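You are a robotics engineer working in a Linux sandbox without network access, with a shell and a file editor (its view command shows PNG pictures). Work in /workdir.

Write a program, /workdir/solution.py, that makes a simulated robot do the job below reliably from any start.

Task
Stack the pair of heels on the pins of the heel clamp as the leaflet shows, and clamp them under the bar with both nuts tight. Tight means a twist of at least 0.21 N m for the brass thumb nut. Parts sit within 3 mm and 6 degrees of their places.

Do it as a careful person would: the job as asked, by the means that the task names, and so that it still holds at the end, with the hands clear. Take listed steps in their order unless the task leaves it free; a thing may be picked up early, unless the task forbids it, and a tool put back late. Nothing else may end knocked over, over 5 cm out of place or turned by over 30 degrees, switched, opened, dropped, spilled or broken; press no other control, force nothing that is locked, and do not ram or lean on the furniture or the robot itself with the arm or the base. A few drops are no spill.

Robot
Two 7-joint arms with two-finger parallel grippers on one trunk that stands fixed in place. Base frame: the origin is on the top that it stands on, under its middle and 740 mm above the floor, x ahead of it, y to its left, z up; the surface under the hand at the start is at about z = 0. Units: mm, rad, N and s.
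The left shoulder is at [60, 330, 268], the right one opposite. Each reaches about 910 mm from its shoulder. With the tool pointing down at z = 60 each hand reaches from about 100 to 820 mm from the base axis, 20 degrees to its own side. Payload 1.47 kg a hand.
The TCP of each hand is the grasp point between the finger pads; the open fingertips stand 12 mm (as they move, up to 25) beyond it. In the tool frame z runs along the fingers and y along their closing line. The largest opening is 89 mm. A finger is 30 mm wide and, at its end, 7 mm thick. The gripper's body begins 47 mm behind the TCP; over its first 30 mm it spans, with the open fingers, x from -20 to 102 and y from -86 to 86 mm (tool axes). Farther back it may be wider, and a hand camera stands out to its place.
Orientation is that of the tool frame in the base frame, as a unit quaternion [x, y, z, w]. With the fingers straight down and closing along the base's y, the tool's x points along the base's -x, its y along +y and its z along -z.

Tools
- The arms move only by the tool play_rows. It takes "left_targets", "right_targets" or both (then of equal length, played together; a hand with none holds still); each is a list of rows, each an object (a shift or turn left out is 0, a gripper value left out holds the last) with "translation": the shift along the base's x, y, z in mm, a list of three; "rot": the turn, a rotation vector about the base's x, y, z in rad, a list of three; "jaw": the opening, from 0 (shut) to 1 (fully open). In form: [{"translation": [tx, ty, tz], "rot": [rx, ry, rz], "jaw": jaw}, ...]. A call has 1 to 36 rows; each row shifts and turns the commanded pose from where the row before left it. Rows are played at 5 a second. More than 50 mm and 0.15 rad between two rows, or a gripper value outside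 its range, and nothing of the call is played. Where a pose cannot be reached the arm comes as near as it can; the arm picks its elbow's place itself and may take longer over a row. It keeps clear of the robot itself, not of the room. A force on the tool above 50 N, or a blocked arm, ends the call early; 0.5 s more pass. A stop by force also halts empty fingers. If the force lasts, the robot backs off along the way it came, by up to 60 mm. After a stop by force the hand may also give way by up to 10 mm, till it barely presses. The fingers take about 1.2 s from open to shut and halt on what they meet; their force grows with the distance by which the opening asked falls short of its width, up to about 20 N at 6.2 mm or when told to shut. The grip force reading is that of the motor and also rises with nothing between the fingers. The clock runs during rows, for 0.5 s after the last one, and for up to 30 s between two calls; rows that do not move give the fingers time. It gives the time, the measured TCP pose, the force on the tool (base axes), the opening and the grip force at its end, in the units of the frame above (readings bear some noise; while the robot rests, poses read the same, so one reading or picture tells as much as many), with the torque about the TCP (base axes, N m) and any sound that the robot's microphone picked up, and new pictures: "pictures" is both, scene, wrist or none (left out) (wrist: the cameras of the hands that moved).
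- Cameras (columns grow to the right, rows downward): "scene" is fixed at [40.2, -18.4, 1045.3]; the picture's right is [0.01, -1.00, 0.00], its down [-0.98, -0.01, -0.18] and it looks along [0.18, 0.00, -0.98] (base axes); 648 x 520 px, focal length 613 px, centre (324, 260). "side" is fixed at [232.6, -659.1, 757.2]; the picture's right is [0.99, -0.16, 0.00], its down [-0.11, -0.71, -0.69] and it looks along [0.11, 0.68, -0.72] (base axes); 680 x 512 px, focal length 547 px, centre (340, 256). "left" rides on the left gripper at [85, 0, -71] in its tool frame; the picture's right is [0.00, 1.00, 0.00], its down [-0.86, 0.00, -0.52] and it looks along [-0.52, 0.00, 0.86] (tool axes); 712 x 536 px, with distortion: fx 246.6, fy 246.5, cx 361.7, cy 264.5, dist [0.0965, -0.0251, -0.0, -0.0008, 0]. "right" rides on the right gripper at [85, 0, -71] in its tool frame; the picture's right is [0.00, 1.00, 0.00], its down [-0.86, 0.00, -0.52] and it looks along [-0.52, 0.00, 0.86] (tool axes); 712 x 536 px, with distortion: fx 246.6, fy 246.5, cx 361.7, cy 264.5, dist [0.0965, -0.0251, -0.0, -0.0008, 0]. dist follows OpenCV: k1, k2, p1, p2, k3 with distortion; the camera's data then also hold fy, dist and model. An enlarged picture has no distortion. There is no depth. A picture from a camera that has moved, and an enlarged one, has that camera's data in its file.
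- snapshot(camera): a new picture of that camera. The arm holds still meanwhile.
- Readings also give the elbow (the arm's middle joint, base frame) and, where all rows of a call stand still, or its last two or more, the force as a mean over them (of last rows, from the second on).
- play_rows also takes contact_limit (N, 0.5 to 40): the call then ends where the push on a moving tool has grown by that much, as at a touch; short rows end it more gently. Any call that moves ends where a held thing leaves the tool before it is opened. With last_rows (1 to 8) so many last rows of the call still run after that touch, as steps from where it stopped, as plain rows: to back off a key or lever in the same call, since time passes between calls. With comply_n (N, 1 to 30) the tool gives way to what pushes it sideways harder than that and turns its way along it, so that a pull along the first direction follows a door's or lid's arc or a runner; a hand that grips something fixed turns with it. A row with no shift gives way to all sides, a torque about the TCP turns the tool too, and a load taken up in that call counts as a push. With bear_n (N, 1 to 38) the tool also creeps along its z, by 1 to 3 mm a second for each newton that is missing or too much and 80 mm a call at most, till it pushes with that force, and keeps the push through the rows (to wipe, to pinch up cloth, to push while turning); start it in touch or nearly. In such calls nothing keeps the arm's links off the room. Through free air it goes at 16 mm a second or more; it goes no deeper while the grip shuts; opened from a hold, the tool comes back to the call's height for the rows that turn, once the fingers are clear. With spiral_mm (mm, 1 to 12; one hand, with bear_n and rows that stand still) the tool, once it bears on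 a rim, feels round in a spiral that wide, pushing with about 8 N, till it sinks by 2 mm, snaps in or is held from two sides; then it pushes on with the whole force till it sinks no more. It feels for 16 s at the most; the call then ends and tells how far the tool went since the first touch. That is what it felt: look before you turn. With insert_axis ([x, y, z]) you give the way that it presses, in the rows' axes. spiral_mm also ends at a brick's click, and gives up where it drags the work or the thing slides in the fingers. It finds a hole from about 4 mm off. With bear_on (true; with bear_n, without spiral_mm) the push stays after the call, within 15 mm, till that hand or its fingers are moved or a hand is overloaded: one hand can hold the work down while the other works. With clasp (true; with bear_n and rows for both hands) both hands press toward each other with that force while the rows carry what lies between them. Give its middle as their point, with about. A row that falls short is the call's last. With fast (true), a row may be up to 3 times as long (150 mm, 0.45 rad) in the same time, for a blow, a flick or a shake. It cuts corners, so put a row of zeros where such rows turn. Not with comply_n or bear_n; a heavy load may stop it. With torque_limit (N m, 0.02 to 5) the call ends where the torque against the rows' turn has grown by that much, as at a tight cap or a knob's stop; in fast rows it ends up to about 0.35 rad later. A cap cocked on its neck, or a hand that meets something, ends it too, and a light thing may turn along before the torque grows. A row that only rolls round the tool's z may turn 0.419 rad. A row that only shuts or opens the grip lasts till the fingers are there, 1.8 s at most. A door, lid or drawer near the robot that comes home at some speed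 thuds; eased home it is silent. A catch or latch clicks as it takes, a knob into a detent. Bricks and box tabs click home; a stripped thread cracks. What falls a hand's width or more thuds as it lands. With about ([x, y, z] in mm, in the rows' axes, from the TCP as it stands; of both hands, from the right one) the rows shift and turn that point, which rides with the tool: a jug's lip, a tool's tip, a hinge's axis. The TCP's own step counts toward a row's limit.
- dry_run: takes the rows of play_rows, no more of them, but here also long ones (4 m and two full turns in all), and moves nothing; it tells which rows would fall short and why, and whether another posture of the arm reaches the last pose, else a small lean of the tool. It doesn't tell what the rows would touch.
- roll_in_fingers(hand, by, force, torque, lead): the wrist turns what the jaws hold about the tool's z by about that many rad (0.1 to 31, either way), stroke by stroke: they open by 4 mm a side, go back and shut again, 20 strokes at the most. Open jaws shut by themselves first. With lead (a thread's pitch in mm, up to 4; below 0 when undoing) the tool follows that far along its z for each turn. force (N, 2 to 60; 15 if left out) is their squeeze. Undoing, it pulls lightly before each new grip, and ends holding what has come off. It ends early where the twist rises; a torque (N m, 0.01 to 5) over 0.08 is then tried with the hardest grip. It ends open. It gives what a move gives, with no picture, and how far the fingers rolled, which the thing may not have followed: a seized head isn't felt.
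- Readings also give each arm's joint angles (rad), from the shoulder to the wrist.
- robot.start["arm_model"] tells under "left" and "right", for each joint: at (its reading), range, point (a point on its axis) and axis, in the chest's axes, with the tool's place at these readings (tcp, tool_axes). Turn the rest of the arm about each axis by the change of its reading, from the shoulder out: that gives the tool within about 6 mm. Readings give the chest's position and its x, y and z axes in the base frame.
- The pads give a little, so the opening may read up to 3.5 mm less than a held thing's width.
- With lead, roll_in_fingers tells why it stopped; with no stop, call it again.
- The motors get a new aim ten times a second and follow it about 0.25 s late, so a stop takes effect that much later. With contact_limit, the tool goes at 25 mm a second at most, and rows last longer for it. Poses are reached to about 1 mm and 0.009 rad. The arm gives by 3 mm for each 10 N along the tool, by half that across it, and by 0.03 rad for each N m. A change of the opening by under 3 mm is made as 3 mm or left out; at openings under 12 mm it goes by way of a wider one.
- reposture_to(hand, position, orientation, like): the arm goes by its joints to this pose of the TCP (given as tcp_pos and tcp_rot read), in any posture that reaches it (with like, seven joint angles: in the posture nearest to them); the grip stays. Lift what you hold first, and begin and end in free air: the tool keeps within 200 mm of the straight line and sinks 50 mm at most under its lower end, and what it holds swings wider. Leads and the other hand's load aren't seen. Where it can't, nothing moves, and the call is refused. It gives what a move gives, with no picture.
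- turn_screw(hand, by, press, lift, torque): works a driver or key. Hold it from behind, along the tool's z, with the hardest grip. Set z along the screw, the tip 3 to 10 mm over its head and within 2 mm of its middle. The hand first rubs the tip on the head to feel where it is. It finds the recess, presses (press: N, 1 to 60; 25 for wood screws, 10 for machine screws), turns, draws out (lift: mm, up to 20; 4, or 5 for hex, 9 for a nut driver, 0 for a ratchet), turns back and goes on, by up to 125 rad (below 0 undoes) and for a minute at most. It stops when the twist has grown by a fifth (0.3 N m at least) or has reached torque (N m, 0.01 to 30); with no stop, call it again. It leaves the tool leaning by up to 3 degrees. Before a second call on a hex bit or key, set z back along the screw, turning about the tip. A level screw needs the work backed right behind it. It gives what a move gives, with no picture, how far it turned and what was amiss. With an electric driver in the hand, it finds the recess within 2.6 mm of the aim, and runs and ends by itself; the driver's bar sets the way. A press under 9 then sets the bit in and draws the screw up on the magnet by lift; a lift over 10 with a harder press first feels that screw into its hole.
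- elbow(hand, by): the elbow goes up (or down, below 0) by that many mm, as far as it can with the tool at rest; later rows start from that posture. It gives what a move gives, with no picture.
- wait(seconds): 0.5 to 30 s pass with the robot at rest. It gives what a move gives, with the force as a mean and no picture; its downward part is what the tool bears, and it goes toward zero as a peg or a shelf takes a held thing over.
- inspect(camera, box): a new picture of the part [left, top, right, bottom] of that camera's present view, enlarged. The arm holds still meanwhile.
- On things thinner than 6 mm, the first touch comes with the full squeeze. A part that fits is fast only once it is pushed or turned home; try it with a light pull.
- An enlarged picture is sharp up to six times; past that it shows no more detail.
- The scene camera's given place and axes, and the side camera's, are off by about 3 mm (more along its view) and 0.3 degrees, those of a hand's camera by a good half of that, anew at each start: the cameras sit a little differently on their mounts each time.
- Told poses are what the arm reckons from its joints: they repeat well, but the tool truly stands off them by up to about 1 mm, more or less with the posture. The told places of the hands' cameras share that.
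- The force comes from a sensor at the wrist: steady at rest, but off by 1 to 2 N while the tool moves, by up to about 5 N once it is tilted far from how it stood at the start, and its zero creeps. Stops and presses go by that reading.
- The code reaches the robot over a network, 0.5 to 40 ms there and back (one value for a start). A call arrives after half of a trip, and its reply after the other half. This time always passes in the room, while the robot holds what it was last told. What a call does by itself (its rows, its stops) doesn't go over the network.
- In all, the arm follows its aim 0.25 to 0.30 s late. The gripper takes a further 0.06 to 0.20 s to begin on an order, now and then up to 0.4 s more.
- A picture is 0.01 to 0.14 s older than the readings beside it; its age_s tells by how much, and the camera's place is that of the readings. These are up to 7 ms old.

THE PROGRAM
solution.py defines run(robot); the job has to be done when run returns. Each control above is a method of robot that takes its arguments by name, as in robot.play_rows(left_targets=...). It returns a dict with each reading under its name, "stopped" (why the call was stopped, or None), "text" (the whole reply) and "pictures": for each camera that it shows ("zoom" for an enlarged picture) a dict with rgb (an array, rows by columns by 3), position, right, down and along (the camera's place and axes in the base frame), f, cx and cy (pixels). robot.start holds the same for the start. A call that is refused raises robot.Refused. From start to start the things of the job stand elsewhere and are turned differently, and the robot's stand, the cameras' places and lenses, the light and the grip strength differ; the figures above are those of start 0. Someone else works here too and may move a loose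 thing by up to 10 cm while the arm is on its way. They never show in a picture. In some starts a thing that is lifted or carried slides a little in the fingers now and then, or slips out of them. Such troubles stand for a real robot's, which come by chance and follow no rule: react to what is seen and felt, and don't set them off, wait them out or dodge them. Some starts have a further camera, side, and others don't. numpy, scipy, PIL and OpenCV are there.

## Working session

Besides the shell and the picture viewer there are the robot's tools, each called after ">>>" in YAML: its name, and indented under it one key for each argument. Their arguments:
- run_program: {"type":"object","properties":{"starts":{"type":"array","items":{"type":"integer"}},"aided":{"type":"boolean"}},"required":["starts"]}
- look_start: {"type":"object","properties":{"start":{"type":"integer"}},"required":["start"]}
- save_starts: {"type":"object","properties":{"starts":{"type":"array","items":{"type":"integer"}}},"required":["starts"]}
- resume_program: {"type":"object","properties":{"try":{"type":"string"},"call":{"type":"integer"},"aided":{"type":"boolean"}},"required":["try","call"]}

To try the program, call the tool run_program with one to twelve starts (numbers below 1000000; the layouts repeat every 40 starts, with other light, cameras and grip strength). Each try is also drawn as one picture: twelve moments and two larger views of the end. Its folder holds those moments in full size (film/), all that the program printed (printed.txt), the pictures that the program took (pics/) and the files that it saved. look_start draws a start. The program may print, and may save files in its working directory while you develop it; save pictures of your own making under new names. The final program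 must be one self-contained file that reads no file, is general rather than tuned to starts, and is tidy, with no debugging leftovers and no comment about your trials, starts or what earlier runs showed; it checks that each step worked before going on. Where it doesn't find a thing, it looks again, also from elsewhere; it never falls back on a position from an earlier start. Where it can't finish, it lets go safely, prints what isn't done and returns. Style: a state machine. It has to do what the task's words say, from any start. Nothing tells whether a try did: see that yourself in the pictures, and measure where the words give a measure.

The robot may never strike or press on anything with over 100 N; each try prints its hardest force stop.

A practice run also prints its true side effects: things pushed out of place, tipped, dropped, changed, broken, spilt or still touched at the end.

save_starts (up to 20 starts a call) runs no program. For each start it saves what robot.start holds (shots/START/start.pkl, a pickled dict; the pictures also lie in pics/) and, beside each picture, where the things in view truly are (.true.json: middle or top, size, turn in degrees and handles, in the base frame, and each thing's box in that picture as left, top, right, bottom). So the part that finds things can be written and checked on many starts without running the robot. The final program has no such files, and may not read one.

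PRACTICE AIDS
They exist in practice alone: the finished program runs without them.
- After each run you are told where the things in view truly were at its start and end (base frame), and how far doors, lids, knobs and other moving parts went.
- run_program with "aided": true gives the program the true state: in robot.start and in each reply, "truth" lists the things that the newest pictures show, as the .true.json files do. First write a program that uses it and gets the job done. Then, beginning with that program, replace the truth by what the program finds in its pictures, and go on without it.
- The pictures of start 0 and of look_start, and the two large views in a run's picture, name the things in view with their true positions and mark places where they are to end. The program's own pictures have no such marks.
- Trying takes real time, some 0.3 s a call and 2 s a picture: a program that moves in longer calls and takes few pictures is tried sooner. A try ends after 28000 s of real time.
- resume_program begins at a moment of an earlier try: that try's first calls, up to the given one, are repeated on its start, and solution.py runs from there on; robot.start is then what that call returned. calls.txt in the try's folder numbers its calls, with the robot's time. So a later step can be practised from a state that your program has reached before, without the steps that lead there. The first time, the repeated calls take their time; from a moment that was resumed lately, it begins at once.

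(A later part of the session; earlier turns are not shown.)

```bash
cd /workdir; cat src/a_base.py src/b_solid.py src/c_arm.py
```

```text
"""Stack a pair of heels on the pins of a heel clamp and clamp them under the bar.

Every thing is found in pictures by fitting a model of its edges.  Every posture is
chosen by inverse kinematics against a capsule model of the robot and the room.  The job
itself is a state machine (class Job) in which each state checks its own outcome.

Poses are 4 x 4 matrices in the base frame; units are mm, rad, N and s.
"""
import itertools
from dataclasses import dataclass, field

import cv2
import numpy as np
from scipy.spatial.transform import Rotation

UP = np.array([0.0, 0.0, 1.0])
HANDS = ("left", "right")
OTHER = {"left": "right", "right": "left"}


# --------------------------------------------------------------------------- geometry

def rotation(vector):
    return Rotation.from_rotvec(vector).as_matrix()


def rotation_vector(matrix):
    return Rotation.from_matrix(matrix[:3, :3]).as_rotvec()


def pose(position=(0, 0, 0), matrix=np.eye(3)):
    result = np.eye(4)
    result[:3, :3] = matrix
    result[:3, 3] = position
    return result


def flat_pose(x, y, z, yaw=0.0):
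    return pose((x, y, z), rotation(UP * yaw))


def inverse(frame):
    return pose(-frame[:3, :3].T @ frame[:3, 3], frame[:3, :3].T)


def apply(frame, points):
    return np.asarray(points, float) @ frame[:3, :3].T + frame[:3, 3]


def shifted(frame, shift):
    return pose(frame[:3, 3] + shift, frame[:3, :3])


def turned(frame, vector, about):
    """The frame turned by a rotation vector about a point."""
    matrix = rotation(vector)
    return pose(about + matrix @ (frame[:3, 3] - about), matrix @ frame[:3, :3])


def yaw_of(frame):
    return np.arctan2(frame[1, 0] - frame[0, 1], frame[0, 0] + frame[1, 1])


def tilt_of(frame):
    return np.arccos(np.clip(frame[2, 2], -1, 1))


def wrap(angle, period=2 * np.pi):
    return (angle + period / 2) % period - period / 2


def norm(vectors):
    return np.linalg.norm(vectors, axis=-1)


def unit(vectors):
    return vectors / (norm(vectors)[..., None] + 1e-12)


def apart(one, two):
    """Distance and angle between two poses."""
    return norm(one[:3, 3] - two[:3, 3]), norm(rotation_vector(inverse(one) @ two))


def box_points(low, high):
    return np.array(list(itertools.product(*zip(low, high))), float)


class Solid:
    """A convex prism: an anticlockwise outline between two heights, set in a frame."""

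    def __init__(self, outline, bottom, top, frame=np.eye(4)):
        outline = np.asarray(outline, float)
        self.outline, self.bottom, self.top, self.frame = outline, bottom, top, frame
        along = unit(np.roll(outline, -1, 0) - outline)
        sides = np.column_stack([along[:, 1], -along[:, 0], np.zeros(len(outline))])
        offsets = np.r_[(sides[:, :2] * outline).sum(1), top, -bottom]
        self.normals = np.vstack([sides, UP, -UP]) @ frame[:3, :3].T
        self.offsets = offsets + self.normals @ frame[:3, 3]
        self.corners = apply(frame, [(x, y, z) for z in (bottom, top) for x, y in outline])

    def placed(self, frame):
        return Solid(self.outline, self.bottom, self.top, frame @ self.frame)

    def gap(self, points):
        """How far points lie outside (a lower bound; below 0 inside)."""
        return (points @ self.normals.T - self.offsets).max(-1)

    def crossed(self, starts, ends, margin=0.0):
        """Which of the segments pass through the solid, grown by a margin."""
        room = self.offsets + margin - starts @ self.normals.T
        rate = (ends - starts) @ self.normals.T
        where = room / np.where(np.abs(rate) < 1e-9, 1e-9, rate)
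        enter = np.where(rate <= -1e-9, where, 0.0).max(-1)
        leave = np.where(rate > -1e-9, where, 1.0).min(-1)
        return enter < leave


def circle(radius, centre=(0, 0), count=24):
    angles = np.arange(count) * 2 * np.pi / count
    return np.column_stack([np.cos(angles), np.sin(angles)]) * radius + centre


def rectangle(x_low, x_high, y_low, y_high):
    return np.array([(x_low, y_low), (x_high, y_low), (x_high, y_high), (x_low, y_high)], float)


def segment_distance(a, b, c, d):
    """Distance between the segments a-b and c-d."""
    u, v, w = b - a, d - c, a - c
    uu, vv, uv, uw, vw = (np.einsum("...k,...k", x, y)
                          for x, y in ((u, u), (v, v), (u, v), (u, w), (v, w)))
    s = np.clip((uv * vw - vv * uw) / (uu * vv - uv * uv + 1e-6), 0, 1)
    t = np.clip((uv * s + vw) / (vv + 1e-6), 0, 1)
    s = np.clip((uv * t - uw) / (uu + 1e-6), 0, 1)
    return norm(w + s[..., None] * u - t[..., None] * v)


# --------------------------------------------------------------------------- the gripper

FULL_OPENING = 89.0
FINGER_HALF_WIDTH = 15.0


def tip_depth(opening):
    """How far the fingertips stand beyond the TCP; the fingers swing on 55 mm links."""
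    return np.sqrt(55.0 ** 2 - (opening / 2 - 9.0) ** 2) - 30.0


def finger_solids(opening):
    """Both fingers with their links and the gripper's body, in the tool frame."""
    half, tip = opening / 2, tip_depth(opening)
    solids = [Solid(rectangle(-28, 28, -55, 55), -120, -46)]
    for side in (1, -1):
        for half_x, inner, outer, bottom, top in ((15, 0, 7, tip - 42, tip), (10, 0, 15, tip - 50, tip - 10),
                                                  (14, 2, 24, -50, tip - 34), (10, 14, 46, -60, tip - 46)):
            low, high = sorted((side * (half + inner), side * (half + outer)))
            solids.append(Solid(rectangle(-half_x, half_x, low, high), bottom, top))
    return solids


def finger_points(opening):
    """Points on the skin of the fingers, in the tool frame."""
    half, tip = opening / 2, tip_depth(opening)
    rings = ((15, 0, 0), (15, 7, 0), (15, 7, 6), (15, 0, 10), (10, 15, 10), (15, 7, 22), (10, 15, 24),
             (13, 24, 36), (10, 44, 62))
    return np.array([(x, side * (half + out), tip - up) for side in (1, -1) for half_x, out, up in rings
                     for x in np.linspace(-half_x, half_x, 5)])


# --------------------------------------------------------------------------- the arms

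# The left arm is the mirror image of the right one, so one chain serves both.
MIRROR = {"left": np.array([1.0, -1.0, 1.0]), "right": np.ones(3)}
SHOULDER = np.array([60.0, -330.0, 268.0])
LINKS = np.array([(0, 0, 0), (0, 0, 0), (0, 0, 0), (52.5, 0, 293), (-77.5, 0, 342.5), (0, 0, 0), (-76, 0, 97)])
FLANGE_TO_TCP = 150.0
FLANGE_TO_TOOL = np.diag([-1.0, -1.0, 1.0])
JOINT_LOW = np.array([-3.054, -2.024, -3.054, -0.052, -3.054, -1.658, -3.054]) + 0.06
JOINT_HIGH = np.array([3.054, 2.059, 3.054, 3.159, 3.054, 3.106, 3.054]) - 0.06

# Capsules: link (7 is the tool), one end, the other end, radius.
ARM_CAPSULES = (
    (0, (0, 0, -268), (0, 0, -190), 61), (0, (0, 0, -190), (0, 0, -40), 49),
    (0, (-80, -20, -235), (-80, 20, -235), 22), (1, (0, -15, 0), (0, 60, 0), 50),
    (2, (0, 78, 0), (0, 78, 110), 48), (2, (0, 0, 110), (0, 78, 110), 49), (2, (0, 0, 110), (0, 0, 215), 46),
    (3, (0, 0, 215), (52, 0, 293), 47), (3, (52, -10, 293), (52, 28, 293), 48),
    (4, (0, -66, 0), (-77, -66, 85), 46), (4, (-77, -66, 85), (-77, 0, 85), 46), (4, (-77, 0, 85), (-77, 0, 180), 45),
    (5, (0, 0, -165), (0, -62, -85), 38), (5, (0, -62, -85), (0, -62, 0), 38),
    (6, (0, -20, 0), (0, 25, 0), 40), (6, (0, 0, 0), (-76, 0, 0), 40), (6, (-76, 0, -25), (-76, 0, 97), 42),
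    (7, (0, -20, -140), (0, -20, -80), 37), (7, (0, 20, -140), (0, 20, -80), 37),
    (7, (-46, 0, -105), (-46, 0, -92), 25), (7, (88, -8, -78), (88, 8, -78), 21),
    (7, (35, 0, -120), (85, 0, -85), 8), (7, (0, -75, -52), (0, 75, -52), 13), (7, (0, -42, 2), (0, 42, 2), 16),
)
TRUNK_CAPSULES = (((0, 0, 0), (0, 0, 80), 54), ((-90, 0, 115), (62, 0, 115), 42),
                  ((0, 0, 130), (-220, 0, 950), 30), ((-230, -60, 1000), (-230, 60, 1000), 110))
CAPSULE_LINK, CAPSULE_A, CAPSULE_B, CAPSULE_R = (np.array(column) for column in zip(*ARM_CAPSULES))
TRUNK_A, TRUNK_B, TRUNK_R = (np.array(column, float) for column in zip(*TRUNK_CAPSULES))
SELF_PAIRS = np.nonzero(CAPSULE_LINK[None] - CAPSULE_LINK[:, None] >= np.where(CAPSULE_LINK < 4, 4, 3))
FINGER_CAPSULE = len(ARM_CAPSULES) - 1


def joint_turn(angles, joint):
    """Rotation matrices of a joint: the even ones turn about z, the odd ones about y."""
    i, j = (2, 0) if joint % 2 else (0, 1)
    matrices = np.tile(np.eye(3), np.shape(angles) + (1, 1))
    matrices[..., i, i] = matrices[..., j, j] = np.cos(angles)
    matrices[..., j, i] = np.sin(angles)
    matrices[..., i, j] = -np.sin(angles)
    return matrices


def link_frames(joints):
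    """Origins and axes of the right arm's base, its links 1 to 6 and its tool."""
    joints = np.asarray(joints, float)
    origins = [np.broadcast_to(SHOULDER, joints.shape[:-1] + (3,))]
    axes = [np.broadcast_to(np.eye(3), joints.shape[:-1] + (3, 3))]
    for joint, link in enumerate(LINKS):
        origins.append(origins[-1] + axes[-1] @ link)
        axes.append(axes[-1] @ joint_turn(joints[..., joint], joint))
    origins[7] = origins[7] + FLANGE_TO_TCP * axes[7][..., 2]
    axes[7] = axes[7] @ FLANGE_TO_TOOL
    return np.stack(origins, -2), np.stack(axes, -3)


def mirrored(hand, frame):
    signs = np.r_[MIRROR[hand], 1.0]
    return frame * np.outer(signs, signs)


def tool_pose(hand, joints):
    origins, axes = link_frames(joints)
    return mirrored(hand, pose(origins[7], axes[7]))


def arm_capsules(hand, joints):
    origins, axes = link_frames(joints)
    origins, axes = origins[..., CAPSULE_LINK, :], axes[..., CAPSULE_LINK, :, :]
    return [(origins + (axes @ ends[..., None])[..., 0]) * MIRROR[hand] for ends in (CAPSULE_A, CAPSULE_B)]


def postures(hand, tool):
    """The elbow-up postures that reach a tool pose, sampled over the last joint's angle."""
    tool = mirrored(hand, tool)
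    q7, bend, flip = (grid.ravel() for grid in np.meshgrid(np.arange(-2.99, 2.99, 0.006), (1, -1), (1, -1)))
    wrist_axes = tool[:3, :3] @ FLANGE_TO_TOOL @ joint_turn(-q7, 6)
    reach = tool[:3, 3] - FLANGE_TO_TCP * tool[:3, 2] - wrist_axes @ LINKS[6] - SHOULDER
    line, upper, fore = unit(reach), norm(LINKS[3]), norm(LINKS[4])
    with np.errstate(invalid="ignore", divide="ignore"):
        q4 = (np.arccos((norm(reach) ** 2 - upper ** 2 - fore ** 2) / (2 * upper * fore))
              + np.arctan2(LINKS[3, 0], LINKS[3, 2]) - np.arctan2(LINKS[4, 0], LINKS[4, 2]))
        in_plane = LINKS[3] + joint_turn(q4, 3) @ LINKS[4]
        slope = np.arctan2(in_plane[:, 0], in_plane[:, 2])
        # The arm's plane swivels about the line to the wrist till the forearm is square to joint 6.
        share = (line * wrist_axes[:, :, 1]).sum(1)
        across = wrist_axes[:, :, 1] - share[:, None] * line
        cosine = -share / norm(across) / np.tan(q4 - slope)
        sine = bend * np.sqrt(1 - cosine ** 2)
        square = cosine[:, None] * unit(across) + sine[:, None] * np.cross(line, unit(across))
        y3 = np.cross(line, square)
        z3 = np.cos(slope)[:, None] * line - np.sin(slope)[:, None] * square
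        upper_axes = np.stack([np.cross(y3, z3), y3, z3], -1)
        rest = np.swapaxes(upper_axes @ joint_turn(q4, 3), 1, 2) @ wrist_axes
        joints = np.column_stack([
            np.arctan2(flip * z3[:, 1], flip * z3[:, 0]), flip * np.arccos(np.clip(z3[:, 2], -1, 1)),
            np.arctan2(flip * y3[:, 2], -flip * upper_axes[:, 2, 0]), q4,
            np.arctan2(-rest[:, 0, 1], rest[:, 1, 1]), np.arctan2(-rest[:, 2, 0], rest[:, 2, 2]), q7])
        elbow_up = ((upper_axes @ LINKS[3])[:, 2] > 70) & (np.abs(y3[:, 2]) < 0.62)
        return joints[elbow_up & in_range(joints)]


def in_range(joints):
    return ((joints > JOINT_LOW) & (joints < JOINT_HIGH)).all(-1)


def awkwardness(joints):
    """A cost that favours an upright arm plane and joints far from their ends."""
    swivel = link_frames(joints)[1][..., 3, 2, 1]
    room = np.minimum(joints - JOINT_LOW, JOINT_HIGH - joints)
    return (4 * swivel ** 2 + 0.25 * joints[..., 2] ** 2 + 0.1 * np.abs(joints[..., 4])
            + 6 * (np.maximum(0.35 - room, 0) ** 2).sum(-1) + 3 * np.maximum(0.8 - joints[..., 3], 0))


def follow(hand, joints, tool):
    """The postures that reach a nearby tool pose by the least change from the given ones."""
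    tool = mirrored(hand, tool)
    joints = np.array(joints, float)
    for _ in range(4):
        origins, axes = link_frames(joints)
        spins = np.stack([axes[:, joint + 1, :, 1 if joint % 2 else 2] for joint in range(7)], 1)
        jacobian = np.concatenate([np.cross(spins, origins[:, 7:] - origins[:, 1:]) / 300, spins], 2)
        turn = Rotation.from_matrix(tool[:3, :3] @ np.swapaxes(axes[:, 7], 1, 2)).as_rotvec()
        error = np.column_stack([(tool[:3, 3] - origins[:, 7]) / 300, turn])
        square = np.swapaxes(jacobian, 1, 2) @ jacobian + 1e-4 * np.eye(6)
        joints += (jacobian @ np.linalg.solve(square, error[..., None]))[..., 0]
    return joints, norm(error) < 0.003


def between(start, end, step=25.0, turn_step=0.2, about=np.zeros(3)):
    """Poses from start (left out) to end, along which a point of the tool runs straight."""
    shift = apply(end, about) - apply(start, about)
    turn = rotation_vector(end @ inverse(start))
    count = int(max(1, np.ceil(norm(shift) / step), np.ceil(norm(turn) / turn_step)))
    return [shifted(turned(start, turn * k / count, apply(start, about)), shift * k / count)
            for k in range(1, count + 1)]


@dataclass
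class Room:
    """What the arms have to keep clear of."""
    low: np.ndarray = field(default_factory=lambda: np.array([-330.0, -900.0, 28.0]))
    high: np.ndarray = field(default_factory=lambda: np.array([565.0, 540.0, 900.0]))
    solids: list = field(default_factory=list)
    travel_height: float = 80.0


class Planner:
    """Postures and routes for one arm, with the other arm at rest."""

    def __init__(self, hand, room, other_joints, load=None):
        """load: points of what the hand holds, in the tool frame."""
        self.hand, self.room = hand, room
        ends = arm_capsules(OTHER[hand], other_joints)
        self.fixed = (np.vstack([ends[0], TRUNK_A]), np.vstack([ends[1], TRUNK_B]),
                      np.r_[CAPSULE_R + np.where(CAPSULE_LINK < 2, 0, 20), TRUNK_R + 5])
        self.tips = box_points((-15, -52, 0), (15, 52, 25))
        self.load = load

    def clearance(self, joints, travelling=False):
        """The least gap to the robot itself and to the room, for each posture."""
        a, b = arm_capsules(self.hand, joints)
        i, j = SELF_PAIRS
        gaps = [(segment_distance(a[:, i], b[:, i], a[:, j], b[:, j]) - CAPSULE_R[i] - CAPSULE_R[j]).min(1)]
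        moving = CAPSULE_LINK > 1
        a_moving, b_moving, radii = a[:, moving], b[:, moving], CAPSULE_R[moving]
        to_fixed = segment_distance(a_moving[:, :, None], b_moving[:, :, None], *self.fixed[:2])
        gaps.append((to_fixed - radii[:, None] - self.fixed[2]).min((1, 2)))
        body = slice(None, None if travelling else -1)
        points = np.concatenate([a_moving[:, body], b_moving[:, body], (a_moving + b_moving)[:, body] / 2], 1)
        radii = np.tile(radii[body], 3)
        inside = np.minimum(points - self.room.low, self.room.high - points).min(2)
        gaps.append((inside - radii).min(1) + 8)
        gaps += [(solid.gap(points) - radii).min(1) for solid in self.room.solids]
        origins, axes = link_frames(joints)
        carried = self.tips if self.load is None else np.vstack([self.tips, self.load])
        carried = ((carried * MIRROR[self.hand]) @ np.swapaxes(axes[:, 7], 1, 2) + origins[:, 7:]) * MIRROR[self.hand]
        if travelling:
            gaps.append(carried[..., 2].min(1) - self.room.travel_height + 8)
            gaps += [solid.gap(carried).min(1) for solid in self.room.solids]
        if self.load is not None:
            own, load = CAPSULE_LINK < 4, carried[:, len(self.tips):, None]
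            gaps.append((segment_distance(load, load, a[:, None, own], b[:, None, own]) - CAPSULE_R[own]).min((1, 2)))
            gaps.append((segment_distance(load, load, *self.fixed[:2]) - self.fixed[2]).min((1, 2)))
        return np.min(gaps, 0)

    def posture_for(self, poses, near=None, about=np.zeros(3)):
        """The best postures that can run through the poses in straight lines.

        Gives a list of (cost, posture at the last pose), which is empty where none can."""
        joints = postures(self.hand, poses[0])
        if not len(joints):
            return []
        costs = awkwardness(joints)
        if near is not None:
            costs = costs + 0.15 * np.abs(joints - near).max(1) + 0.02 * np.abs(joints - near).sum(1)
        order = np.argsort(costs)
        kept = order[np.sort(np.unique(np.round(joints[order] / 0.3), axis=0, return_index=True)[1])][:70]
        joints, costs = joints[kept], costs[kept]
        gaps = self.clearance(joints)
        best = np.argsort(costs + np.maximum(30 - gaps, 0) / 15 + 99 * (gaps < 8))[:12]
        joints, costs, gaps = joints[best], costs[best], gaps[best]
        steps = [step for one, two in zip(poses, poses[1:]) for step in between(one, two, 30, 0.25, about)]
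        for step in steps:
            good = gaps >= 8
            if not good.any():
                return []
            joints, reached = follow(self.hand, joints[good], step)
            costs = costs[good]
            gaps = np.where(reached & in_range(joints), np.minimum(gaps[good], self.clearance(joints)), 0)
        costs = costs + np.maximum(30 - gaps, 0) / 15
        return [(costs[k], joints[k]) for k in np.argsort(costs) if gaps[k] >= 8]

    def is_free(self, start, end, least):
        """Whether the straight way in joint space is clear; least(posture) gives the gap needed."""
        joints = np.linspace(start, end, int(np.abs(end - start).max() / 0.05) + 2)
        return bool((self.clearance(joints, travelling=True) >= least(joints)).all())

    def route(self, start, goal):
        """Postures through which the arm gets from start to goal, or None."""
        ends = np.array([start, goal])
        end_gaps = self.clearance(ends, travelling=True)

        def least(joints):
            away = np.abs(joints[:, None] - ends).max(2)
            return np.minimum((np.minimum(end_gaps, 9) - 2 + 25 * np.maximum(away - 0.25, 0)).min(1), 18)

        if self.is_free(start, goal, least):
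            return [goal]
        random = np.random.default_rng(0)
        trees = [[(start, None)], [(goal, None)]]
        for attempt in range(500):
            spread = np.array([0.5, 0.3, 0.3, 0.4, 0.5, 0.4, 1.0]) * (0.3 + attempt / 200)
            via = start + (goal - start) * random.uniform(0, 1, 7) ** random.choice([0.3, 1, 3])
            via = np.clip(via + spread * random.normal(size=7), JOINT_LOW, JOINT_HIGH)
            if self.clearance(via[None], travelling=True)[0] < 22:
                continue
            nearest = [min(tree, key=lambda node: norm(node[0] - via)) for tree in trees]
            joined = [self.is_free(node[0], via, least) for node in nearest]
            if all(joined):
                way = ancestors(nearest[0])[::-1] + [via] + ancestors(nearest[1])
                return self.tightened(way, least)[1:]
            for tree, node, free in zip(trees, nearest, joined):
                if free:
                    tree.append((via, node))
        return None

    def tightened(self, way, least):
        """A route with needless postures dropped and the others drawn toward their neighbours."""
        k = 1
        while k < len(way) - 1:
            if self.is_free(way[k - 1], way[k + 1], least):
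                del way[k]
                continue
            for joint, share in itertools.product(range(7), (1.0, 0.5)):
                via = way[k].copy()
                via[joint] += share * ((way[k - 1][joint] + way[k + 1][joint]) / 2 - via[joint])
                if self.is_free(way[k - 1], via, least) and self.is_free(via, way[k + 1], least):
                    way[k] = via
            k += 1
        return way

    def legs(self, start, end):
        """A straight way in joint space, cut so that the tool runs fairly straight on each leg."""
        path = link_frames(np.linspace(start, end, 15))[0][:, 7]
        bulge = segment_distance(path, path, path[0], path[-1]).max()
        if bulge < 110 and path[:, 2].min() > min(path[0, 2], path[-1, 2]) - 25:
            return [end]
        return self.legs(start, (start + end) / 2) + self.legs((start + end) / 2, end)


def ancestors(node):
    return [] if node is None else [node[0]] + ancestors(node[1])
```

```bash
cd /workdir; cat dev/lib0.py dev/truth.py; cat solution.py | tail -80
```

```text
import numpy as np, cv2, pickle
from scipy.spatial.transform import Rotation as Rot
class Rb:
    def __init__(s,robot):
        s.r=robot; s.last=dict(robot.start); s.n=0
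    def upd(s,rep):
        for k,v in rep.items(): s.last[k]=v
        return rep
    def pose(s,h): return np.array(s.last[h+'_tcp_pos'],float),Rot.from_quat(s.last[h+'_tcp_rot']).as_matrix()
    def rows(s,h,p,R,jaw=None,step=40,rs=0.14):
        p0,R0=s.pose(h); d=np.array(p,float)-p0; w=Rot.from_matrix(R@R0.T).as_rotvec()
        n=int(max(1,np.ceil(np.linalg.norm(d)/step),np.ceil(np.linalg.norm(w)/rs)))
        row={'translation':(d/n).tolist(),'rot':(w/n).tolist()}
        if jaw is not None: row['jaw']=jaw
        return [dict(row) for _ in range(n)]
    def move(s,h,p,R,jaw=None,step=40,rs=0.14,**k):
        rows=s.rows(h,p,R,jaw,step,rs)
        for i in range(0,len(rows),36):
            rep=s.upd(s.r.play_rows(**{h+'_targets':rows[i:i+36]},**k))
        return rep
    def jaw(s,h,j,n=1):
        return s.upd(s.r.play_rows(**{h+'_targets':[{'jaw':j}]*n}))
    def save(s,name,pic):
        cv2.imwrite(name+'.png',pic['rgb'][:,:,::-1]); pickle.dump((pic,{k:v for k,v in s.last.items() if k not in('pictures',)}),open(name+'.pkl','wb'))
def down(yaw,pitch=0):
    # tool x points to heading yaw (deg)
    a=np.radians(yaw); x=np.array([np.cos(a),np.sin(a),0]); z=np.array([0,0,-1.]); R=np.column_stack([x,np.cross(z,x),z])
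    return R@Rot.from_euler('y',pitch,degrees=True).as_matrix()
def project(pic,P):
    d=np.asarray(P,float)-pic['position']; x=d@pic['right'];y=d@pic['down'];z=d@pic['along']; x=x/z;y=y/z
    if 'dist' in pic:
        k1,k2,p1,p2,k3=pic['dist']; r=x*x+y*y; g=1+k1*r+k2*r*r+k3*r**3
        x,y=x*g+2*p1*x*y+p2*(r+2*x*x),y*g+p1*(r+2*y*y)+2*p2*x*y
    return np.stack([pic['cx']+pic['f']*x,pic['cy']+pic.get('fy',pic['f'])*y],-1)
def rect(pic,c,yaw,w,h,res,z=None):
    a=np.radians(yaw);u=np.array([np.cos(a),np.sin(a),0]);v=np.array([-u[1],u[0],0])
    X,Y=np.meshgrid((np.arange(int(w/res))+.5)*res-w/2,h/2-(np.arange(int(h/res))+.5)*res)
    P=np.array(c,float)+X[...,None]*u+Y[...,None]*v
    uv=(project(pic,P)-0.5).astype(np.float32)
    return cv2.remap(pic['rgb'],uv[...,0],uv[...,1],cv2.INTER_CUBIC)
def zoom(b,h,P,rad,name):
    pic=b.r.snapshot(camera=h)['pictures'][h]
    uv=project(pic,np.array(P)+rad*np.array([[1,0,0],[-1,0,0],[0,1,0],[0,-1,0],[0,0,.5],[0,0,-.5]]))
    lo=np.clip(uv.min(0),0,[680,500]);hi=np.clip(uv.max(0),30,[712,536])
    z=b.r.inspect(camera=h,box=[int(max(lo[0],0)),int(max(lo[1],0)),int(min(hi[0],712)),int(min(hi[1],536))])['pictures']['zoom']; b.save(name,z); b.save(name+'_w',pic)
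import json,glob,numpy as np
def truth(s):
    out=[]
    for c in ['scene','side','left','right']:
        try: T=json.load(open(f'/workdir/shots/{s}/pics/000_{c}.true.json'))['things']
        except FileNotFoundError: continue
        for t in T:
            if 'size' in t and not any(o['name']==t['name'] and o['centre']==t['centre'] for o in out): out.append(t)
    return out
if __name__=='__main__':
    sizes={}
    for s in range(40):
        T=truth(s)
        L=f'{s} n={len(T)} '
        for t in T:
            sizes.setdefault(t['name'],set()).add(tuple(t['size']))
            if t['name'] in('heel clamp','heel leaflet','clamp bar'): L+=f"{t['name'].split()[-1][:4]}{[int(x) for x in t['centre'][:2]]}@{int(t['yaw'])} "
        for t in T:
            if t['tilt']: L+=f"| {t['name'].split()[0]} {t['name'].split()[-1]} t{t['tilt']} z{t['foot_top_z']} "
        print(L)
    print(sizes)
def ik(h,p,R,q7=np.arange(-3.0,3.001,0.025)):
    m=MIRROR[h];p=np.asarray(p,float)*m;R=R*np.outer(m,m)
    q7=np.repeat(q7,4);bend=np.tile([1,1,-1,-1],len(q7)//4);flip=np.tile([1,-1],len(q7)//2)
    R6=R@FLIP@ax(-q7,'z');d=p-150*R[:,2]-R6@OFF[6]-SHOULDER;D=np.linalg.norm(d,axis=1);u=d/D[:,None]
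    le,lf=np.linalg.norm(OFF[3]),np.linalg.norm(OFF[4])
    with np.errstate(invalid='ignore',divide='ignore'):
        q4=np.arccos((D*D-le*le-lf*lf)/(2*le*lf))+np.arctan2(52.5,293)+np.arctan2(77.5,342.5)
        d3=OFF[3]+ax(q4,'y')@OFF[4];ad=np.arctan2(d3[:,0],d3[:,2]);a6=R6[:,:,1]
        ua=(u*a6).sum(1);ap=a6-ua[:,None]*u;s=np.linalg.norm(ap,axis=1);ap/=s[:,None]
        c=-ua/s/np.tan(q4-ad);mm=c[:,None]*ap+(bend*np.sqrt(1-c*c))[:,None]*np.cross(u,ap)
        n=np.cross(u,mm);z3=np.cos(ad)[:,None]*u-np.sin(ad)[:,None]*mm;R3=np.stack([np.cross(n,z3),n,z3],-1)
        q2=flip*np.arccos(np.clip(R3[:,2,2],-1,1));q1=np.arctan2(flip*R3[:,1,2],flip*R3[:,0,2]);q3=np.arctan2(flip*R3[:,2,1],-flip*R3[:,2,0])
        M=np.swapaxes(R3@ax(q4,'y'),1,2)@R6
        q=np.stack([q1,q2,q3,q4,np.arctan2(-M[:,0,1],M[:,1,1]),np.arctan2(-M[:,2,0],M[:,2,2]),q7],1)
        return q[((q>LIM[:,0]+.03)&(q<LIM[:,1]-.03)).all(1)]
CAPS=[(0,(0,0,-268),(0,0,-40),49),(1,(0,-15,0),(0,60,0),50),(2,(0,78,0),(0,78,110),48),(2,(0,0,110),(0,78,110),49),(2,(0,0,110),(0,0,215),46),
(3,(0,0,215),(52.5,0,293),47),(3,(52.5,-10,293),(52.5,28,293),48),(4,(0,-66,0),(-77.5,-66,85),46),(4,(-77.5,-66,85),(-77.5,0,85),46),(4,(-77.5,0,85),(-77.5,0,180),45),
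(5,(0,0,-165),(0,-62,-85),38),(5,(0,-62,-85),(0,-62,0),38),(6,(0,-20,0),(0,25,0),40),(6,(0,0,0),(-76,0,0),40),(6,(-76,0,-25),(-76,0,97),42),
(7,(0,-20,-140),(0,-20,-75),37),(7,(0,20,-140),(0,20,-75),37),(7,(-42,0,-105),(-42,0,-90),22),(7,(88,-8,-78),(88,8,-78),20),(7,(35,0,-120),(85,0,-85),8),(7,(0,-58,-52),(0,58,-52),16),(7,(0,-30,0),(0,30,0),18)]
CL=np.array([c[0] for c in CAPS]);CA=np.array([c[1] for c in CAPS],float);CB=np.array([c[2] for c in CAPS],float);CR=np.array([c[3] for c in CAPS],float)
def caps(h,q):
    F=frames(q);p=np.stack([f[0] for f in F],-2)[...,CL,:];R=np.stack([f[1] for f in F],-3)[...,CL,:,:]
    return (p+(R@CA[...,None])[...,0])*MIRROR[h],(p+(R@CB[...,None])[...,0])*MIRROR[h]
def segdist(a,b,c,d):
    u,v,w=b-a,d-c,a-c;uu,vv,uv,uw,vw=[(x*y).sum(-1) for x,y in((u,u),(v,v),(u,v),(u,w),(v,w))]
    s=np.clip((uv*vw-vv*uw)/(uu*vv-uv*uv+1e-6),0,1);t=np.clip((uv*s+vw)/vv,0,1);s=np.clip((uv*t-uw)/uu,0,1)
    return np.linalg.norm(w+s[...,None]*u-t[...,None]*v,axis=-1)
PI,PJ=np.array([(i,j) for i in range(len(CAPS)) for j in range(len(CAPS)) if (CL[j]-CL[i]>=3 and not(CL[i]==4 and CL[j]==7 and False)) ]).T
def selfgap(h,q):
    A,B=caps(h,q);return segdist(A[...,PI,:],B[...,PI,:],A[...,PJ,:],B[...,PJ,:])-CR[PI]-CR[PJ]
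def othergap(h,q,qo):
    A,B=caps(h,q);C,D=caps('left' if h=='right' else 'right',qo)
    return segdist(A[...,:,None,:],B[...,:,None,:],C,D)-CR[:,None]-CR
import time,re
np.set_printoptions(precision=2,suppress=True,linewidth=150)
def dry(b,h,poses):
    p0,R0=b.pose(h); rows=[]
    for p,R in poses:
        rows.append({'translation':(np.array(p)-p0).tolist(),'rot':Rot.from_matrix(R@R0.T).as_rotvec().tolist()}); p0,R0=np.array(p,float),R
    return b.r.dry_run(**{h+'_targets':rows})['text'].replace('hand would fall short','').replace('the arm would ','')[:130]
def run(robot):
    b=Rb(robot); f=open('log.txt','w')
    def P(*a): print(*a,file=f,flush=True)
    def Q(h): return np.array(b.last[h+'_joint angles'])
    def rp(h,q,say=True):
        p,R=fk(h,q);t=b.last['time_s'];t0=time.time();q0=Q(h)
        try: b.upd(robot.reposture_to(hand=h,position=p.tolist(),orientation=Rot.from_matrix(R).as_quat().tolist(),like=list(map(float,q))))
        except robot.Refused as e: P('refused',q,e);return False
        if say:P('rp',h,np.array(q),'dq',round(np.abs(Q(h)-q).max(),3),'span',round(np.abs(q0-q).max(),2),'dp',b.pose(h)[0]-p,round(b.last['time_s']-t,1),round(time.time()-t0,1),b.last['stopped'])
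        return True
    def near(h,p,R,q):
        S=ik(h,p,R,np.arange(-3,3,.005));return S[np.linalg.norm(S-q,axis=1).argmin()]
    P(Q('left'),Q('right'))
    rp('left',[0,-.3,0,2.,0,1.44,0])
    P(b.last['text'])
    b.jaw('right',.45);b.jaw('left',.45)
    rp('right',near('right',[330,-330,300],down(0),[0,0,0,2.3,0,1,0]))
    rp('right',near('right',[300,-330,180],down(45),[0,0,0,2.5,1.5,.2,.5]))
    for yaw in (45,0,90,135,-45,-90):
        q=near('right',[260,-330,120],down(yaw),[0.2,0,-.1,2.7,2.9,-.5,2.9-np.radians(yaw)-(6.1 if yaw<0 else 0)])
        if rp('right',q):
            for z in (120,78,35):
                P(yaw,z,dry(b,'right',[([260,-330,z],down(yaw)),([150,-330,z],down(yaw))]))
    b.move('right',[230,-330,120],down(-90));P(Q('right'))
    b.move('right',[230,-330,220],down(-90));P(Q('right'))
    b.move('right',[230,-330,120],down(-90));P(Q('right'))
    b.move('right',[260,-330,200],down(-90));P(Q('right'))
    rp('right',[0,-.1,0,2.1,0,1.14,0])
    rp('right',[.6,0,-2.17,2.1,0,1.04,0])
    for az in (0,45,80):
        u=np.array([np.cos(np.radians(az)),np.sin(np.radians(az)),0]);c=np.array([60,-330,0.])
        for dy in (0,45,90,135,-45,-90):
            yaw=az+dy
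            S=ik('left',c+200*u+[0,0,120],down(yaw));S=S[(np.abs(S[:,2])<1.5)&(np.abs(S[:,4])<1.5)]
            if not len(S):P('none');continue
            q=S[(np.abs(S[:,2])+np.abs(S[:,4])).argmin()]
            if az==0 and dy==0: rp('left',np.r_[q[0],-.1,0,2,0,1.24,q[6]])
            if rp('left',q,False):
                for z in (78,):
                    P('L',az,dy,z,dry(b,'left',[(c+200*u+[0,0,z],down(yaw)),(c+90*u+[0,0,z],down(yaw))]))
```

View /workdir/start0/pics/000_scene.png

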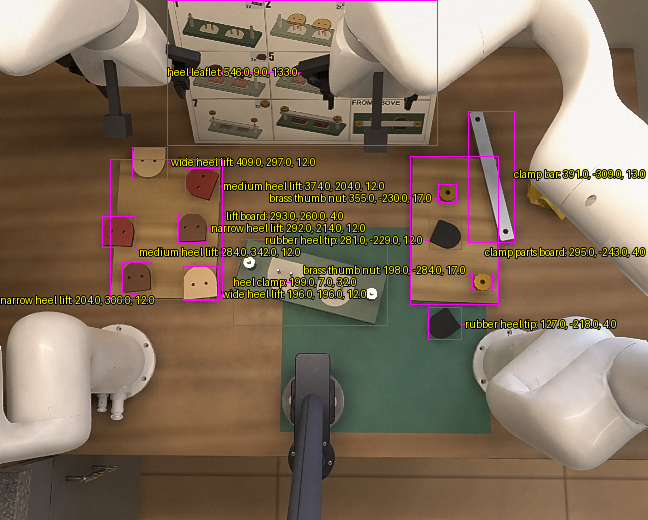

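View /workdir/start0/pics/000_right.png

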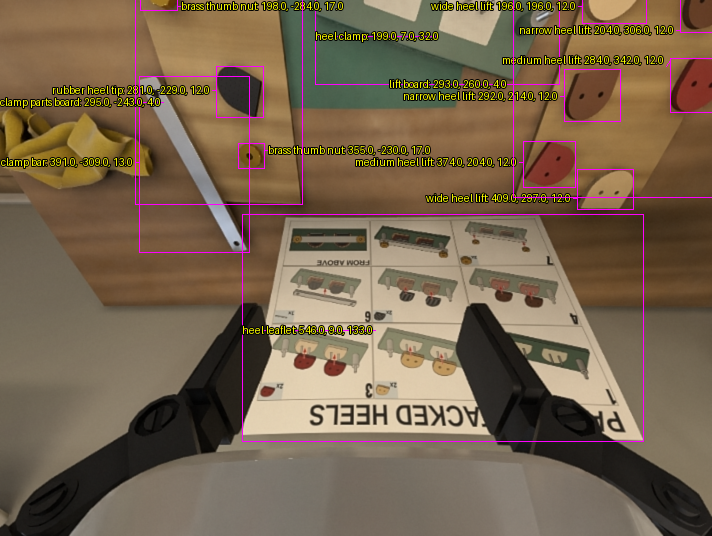

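```bash
cd /workdir; ls runs/005_start0 | head -120; cat dev/shape1.py; cat dev/v4.py; cat dev/t2.py; cat shots/0/pics/000_scene.true.json | head -c 2500
```

```text
calls.txt
clamp0.pkl
clamp0.png
clamp0_w.pkl
clamp0_w.png
clamp1.pkl
clamp1.png
clamp1_w.pkl
clamp1_w.png
clamp2.pkl
clamp2.png
clamp2_w.pkl
clamp2_w.png
clamp3.pkl
clamp3.png
clamp3_w.pkl
clamp3_w.png
film
film.png
leaf0.pkl
leaf0.png
leaf0_w.pkl
leaf0_w.png
leaf1.pkl
leaf1.png
leaf1_w.pkl
leaf1_w.png
leaf2.pkl
leaf2.png
leaf2_w.pkl
leaf2_w.png
leaf3.pkl
leaf3.png
leaf3_w.pkl
leaf3_w.png
leaf4.pkl
leaf4.png
leaf4_w.pkl
leaf4_w.png
leaf5.pkl
leaf5.png
leaf5_w.pkl
leaf5_w.png
part1.pkl
part1.png
part10.pkl
part10.png
part10_w.pkl
part10_w.png
part11.pkl
part11.png
part11_w.pkl
part11_w.png
part1_w.pkl
part1_w.png
part2.pkl
part2.png
part2_w.pkl
part2_w.png
part3.pkl
part3.png
part3_w.pkl
part3_w.png
part4.pkl
part4.png
part4_w.pkl
part4_w.png
part5.pkl
part5.png
part5_w.pkl
part5_w.png
part6.pkl
part6.png
part6_w.pkl
part6_w.png
part7.pkl
part7.png
part7_w.pkl
part7_w.png
part8.pkl
part8.png
part8_w.pkl
part8_w.png
part9.pkl
part9.png
part9_w.pkl
part9_w.png
pics
pins0_-1.pkl
pins0_-1.png
pins0_-1_w.pkl
pins0_-1_w.png
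pins0_1.pkl
pins0_1.png
pins0_1_w.pkl
pins0_1_w.png
pins1_-1.pkl
pins1_-1.png
pins1_-1_w.pkl
pins1_-1_w.png
pins1_1.pkl
pins1_1.png
pins1_1_w.pkl
pins1_1_w.png
pins2_-1.pkl
pins2_-1.png
pins2_-1_w.pkl
pins2_-1_w.png
pins2_1.pkl
pins2_1.png
pins2_1_w.pkl
pins2_1_w.png
pins3_-1.pkl
pins3_-1.png
pins3_-1_w.pkl
pins3_-1_w.png
pins3_1.pkl
pins3_1.png
pins3_1_w.pkl
pins3_1_w.png
import sys;sys.path.insert(0,'dev')
from lib0 import *
from truth import truth
from scipy.optimize import least_squares
from scipy.ndimage import map_coordinates,gaussian_filter
np.set_printoptions(precision=2,suppress=True,linewidth=170)
T=truth(0); d='runs/005_start0/'
for i in [1,4,5,6,7,8,11]:
    t=T[i]; pic,_=pickle.load(open(d+f'part{i}.pkl','rb'))
    c=t['centre'][:2]+[t['foot_top_z'][1]]
    res=.1;im=rect(pic,c,t['yaw'],70,70,res).astype(float);g=[gaussian_filter(im[...,k],1.2) for k in range(3)]
    def ray(c,a,r0,r1):
        r=np.arange(r0,r1,.02);X=c[0]+r*np.cos(a);Y=c[1]+r*np.sin(a)
        v=np.stack([map_coordinates(k,[(35-Y)/res-.5,(X+35)/res-.5],order=3,prefilter=False) for k in g],1);m=np.linalg.norm(np.gradient(v,axis=0),axis=1);k=m.argmax();return np.array([X[k],Y[k]])
    def circ(c,r0,r1):
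        for _ in range(3):
            P=np.array([ray(c,a,r0,r1) for a in np.arange(0,6.28,.1)]);s=least_squares(lambda x:np.linalg.norm(P-x[:2],axis=1)-x[2],[*c,3],loss='cauchy',f_scale=.05).x;c=s[:2]
        return s
    w,L=t['size'][:2]
    if 'nut' in t['name']:
        h=circ([0,0],3,6);print('nut hole',h);P=np.array([ray(h[:2],a,12,16) for a in np.radians(np.arange(-60,0,2.5))]);print(np.linalg.norm(P-h[:2],axis=1));continue
    if 'lift' in t['name']:
        x0={1:-2.5,4:-1.3,5:-1.6,6:-1.7}[i];y0={1:-4.2,4:-2.4,5:-1.5,6:-1.3}[i]
        a,b=circ([x0-11,y0],2,4.2),circ([x0+11,y0],2,4.2);o=(a+b)[:2]/2;th=np.arctan2(*(b-a)[1::-1]);sc=22/np.linalg.norm((b-a)[:2]);print(t['name'],'holes',a,b,'scale',sc)
    else: o={7:[0,0],8:[1.3,-2.2]}[i];th=0;sc=1;o=np.array(o)+[0,1.8]
    Rm=np.array([[np.cos(th),-np.sin(th)],[np.sin(th),np.cos(th)]])
    A=np.radians(np.arange(0,181,15));P=(np.array([ray(o,a+th,18,34) for a in A])-o)@Rm*sc
    print('  r',np.linalg.norm(P,axis=1));print('  ellipse',np.hypot(P[:,0]/(w/2),P[:,1]/(L-24)))
    for y in(-5,-10,-15,-20): print('  y',y,[round(((ray(o+Rm@[0,y],a+th,17,32)-o)@Rm*sc)[0],2) for a in(0,np.pi)],end='')
    print('  flat',[round(((ray(o+Rm@[x,0],th-np.pi/2,22,27)-o)@Rm*sc)[1],2) for x in(-15,0,15)])
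import sys;sys.path.insert(0,'dev')
from lib0 import *
from kin1 import fk
print(fk('right',[0,-.1,0,2.1,0,1.14,0])[0])
ims=[]
def mark(pic,pts,col):
    im=pic['im']
    for a,b in pts:
        uv=project(pic,np.linspace(a,b,20)); ok=((np.linspace(a,b,20)-pic['position'])@pic['along'])>30
        cv2.polylines(im,[uv[ok].astype(np.int32)],False,col,1)
from truth import truth
for s,c in ((6,'scene'),(14,'scene'),(3,'scene'),(20,'side'),(14,'side'),(10,'side')):
    pic=pickle.load(open(f'shots/{s}/start.pkl','rb'))['pictures'][c];pic['im']=pic['rgb'][:,:,::-1].copy()
    mark(pic,[([-50,0,130],[-50,0,900])],(0,255,0));mark(pic,[([0,0,0],[0,0,130]),([75,0,130],[-80,0,130])],(0,0,255))
    t=[t for t in truth(s) if 'leaf' in t['name']][0];x,y=t['centre'][:2];x-=96.5
    Q=[[x,y-210,3],[x,y+210,3],[x+150,y+210,265],[x+150,y-210,265]];mark(pic,list(zip(Q,Q[1:]+Q[:1])),(255,0,0))
    mark(pic,[([570,y-300,300],[570,y-900,300])],(0,255,255))
    ims.append(cv2.resize(pic['im'],(560,440)))
cv2.imwrite('view/a.png',np.vstack([np.hstack(ims[:3]),np.hstack(ims[3:])]))
import sys;sys.path.insert(0,'dev')
from core import *
import time,pickle
np.set_printoptions(precision=2,suppress=True,linewidth=150)
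def down(x,y,z,yaw,lean=0): return flat_pose(x,y,z,np.radians(yaw))@pose(matrix=np.diag([1,-1,-1.])@rotation([0,np.radians(lean),0]))
s=pickle.load(open('shots/0/start.pkl','rb'))
print(tool_pose('left',s['left_joint angles']),s['left_tcp_pos'])
P=Planner('right',Room(),np.array([0,-.5,0,1.9,0,1.7,0]))
for r,z in ((300,35),(200,35),(145,35),(117,80),(104,27)):
  for yaw,lean in ((0,0),(45,0),(90,0),(0,-20),(45,-20),(135,20)):
    t=time.time();T=down(60+r,-330,z,yaw,lean);o=P.posture_for([T,shifted(T,UP*80)],np.array([0,-.5,0,2.3,0,1.3,0]))
    t1=time.time()-t;t=time.time()
    w=P.route(np.array([-.7,0,0,2.2,0,.94,1]),o[0][1]) if o else None
    print(r,yaw,lean,len(o),o[0] if o else '',round(t1,2),w and len(w),round(time.time()-t,2))
{"time_s": 0.0, "things": [{"name": "heel clamp", "centre": [199.0, 7.0, 32.0], "size": [250.0, 90.0, 65.0], "yaw": 76.0, "tilt": 0, "foot_top_z": [0.0, 65.0], "box": [233, 239, 387, 325]}, {"name": "wide heel lift", "centre": [196.0, 196.0, 12.0], "size": [58.0, 55.0, 8.0], "yaw": -83.0, "tilt": 0, "foot_top_z": [8.0, 16.0], "box": [183, 266, 218, 300]}, {"name": "wide heel lift", "centre": [409.0, 297.0, 12.0], "size": [58.0, 55.0, 8.0], "yaw": 88.0, "tilt": 0, "foot_top_z": [8.0, 16.0], "box": [132, 147, 167, 179]}, {"name": "medium heel lift", "centre": [374.0, 204.0, 12.0], "size": [52.0, 52.0, 8.0], "yaw": -19.0, "tilt": 0, "foot_top_z": [8.0, 16.0], "box": [185, 168, 219, 201]}, {"name": "medium heel lift", "centre": [284.0, 342.0, 12.0], "size": [52.0, 52.0, 8.0], "yaw": -93.0, "tilt": 0, "foot_top_z": [8.0, 16.0], "box": [102, 216, 135, 247]}, {"name": "narrow heel lift", "centre": [292.0, 214.0, 12.0], "size": [48.0, 50.0, 8.0], "yaw": -87.0, "tilt": 0, "foot_top_z": [8.0, 16.0], "box": [178, 213, 207, 242]}, {"name": "narrow heel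 lift", "centre": [204.0, 306.0, 12.0], "size": [48.0, 50.0, 8.0], "yaw": -83.0, "tilt": 0, "foot_top_z": [8.0, 16.0], "box": [122, 262, 151, 293]}, {"name": "rubber heel tip", "centre": [127.0, -218.0, 4.0], "size": [44.0, 48.0, 8.0], "yaw": 34.0, "tilt": 0, "foot_top_z": [0.0, 8.0], "box": [428, 307, 461, 339]}, {"name": "rubber heel tip", "centre": [281.0, -229.0, 12.0], "size": [44.0, 48.0, 8.0], "yaw": 156.0, "tilt": 0, "foot_top_z": [8.0, 16.0], "box": [429, 219, 461, 249]}, {"name": "clamp bar", "centre": [391.0, -309.0, 13.0], "size": [240.0, 24.0, 10.0], "yaw": 11.0, "tilt": 0, "foot_top_z": [8.0, 18.0], "box": [468, 111, 514, 242]}, {"name": "brass thumb nut", "centre": [355.0, -230.0, 17.0], "size": [30.0, 30.0, 17.0], "yaw": -6.0, "tilt": 0, "foot_top_z": [8.0, 25.0], "box": [438, 184, 456, 202]}, {"name": "brass thumb nut", "centre": [198.0, -284.0, 17.0], "size": [30.0, 30.0, 17.0], "yaw": 56.0, "tilt": 0, "foot_top_z": [8.0, 25.0], "box": [472, 273, 492, 291]}, {"name": "heel leaflet", "centre": [546.0, 9.0, 133.0], "size": [420.0, 193.0, 265.0], "yaw": -90.0, "tilt": 0, "foot_top_z": [0.0, 265.0], "box": [167, 0, 437, 145]}, {"name": "lift board", "centre": [293.0, 260.0, 4.0], "size": [180.0, 250.0, 8.0], "yaw": -90.0, "tilt": 0, "foot_top_z": [0.0, 8.0], "box": [110, 159, 222, 299]}, {"name": "clamp parts board", "centre": [295.0, -243.0, 4.0], "size": [150.0, 260.0, 8.0], "yaw": -92.0, "tilt": 0, "foot
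```

```bash
cd /workdir; cat > dev/mont.py <<'E'
import sys,cv2,numpy as np
def mont(files,out,cols=3,w=560,h=420):
    ims=[cv2.resize(cv2.imread(f) if isinstance(f,str) else f,(w,h),interpolation=cv2.INTER_AREA) for f in files]
    while len(ims)%cols: ims.append(np.zeros_like(ims[0]))
    cv2.imwrite(out,np.vstack([np.hstack(ims[i:i+cols]) for i in range(0,len(ims),cols)]))
if __name__=='__main__':
    mont(sys.argv[3:],sys.argv[1],int(sys.argv[2]))
E
d=runs/005_start0; python3 dev/mont.py view/a.png 3 $d/part1.png $d/part5.png $d/part7.png $d/part9.png $d/part11.png $d/clamp0.png $d/stud0_1.png $d/pins0_1.png $d/pins1_1_w.png
```

```text
(no output)
```

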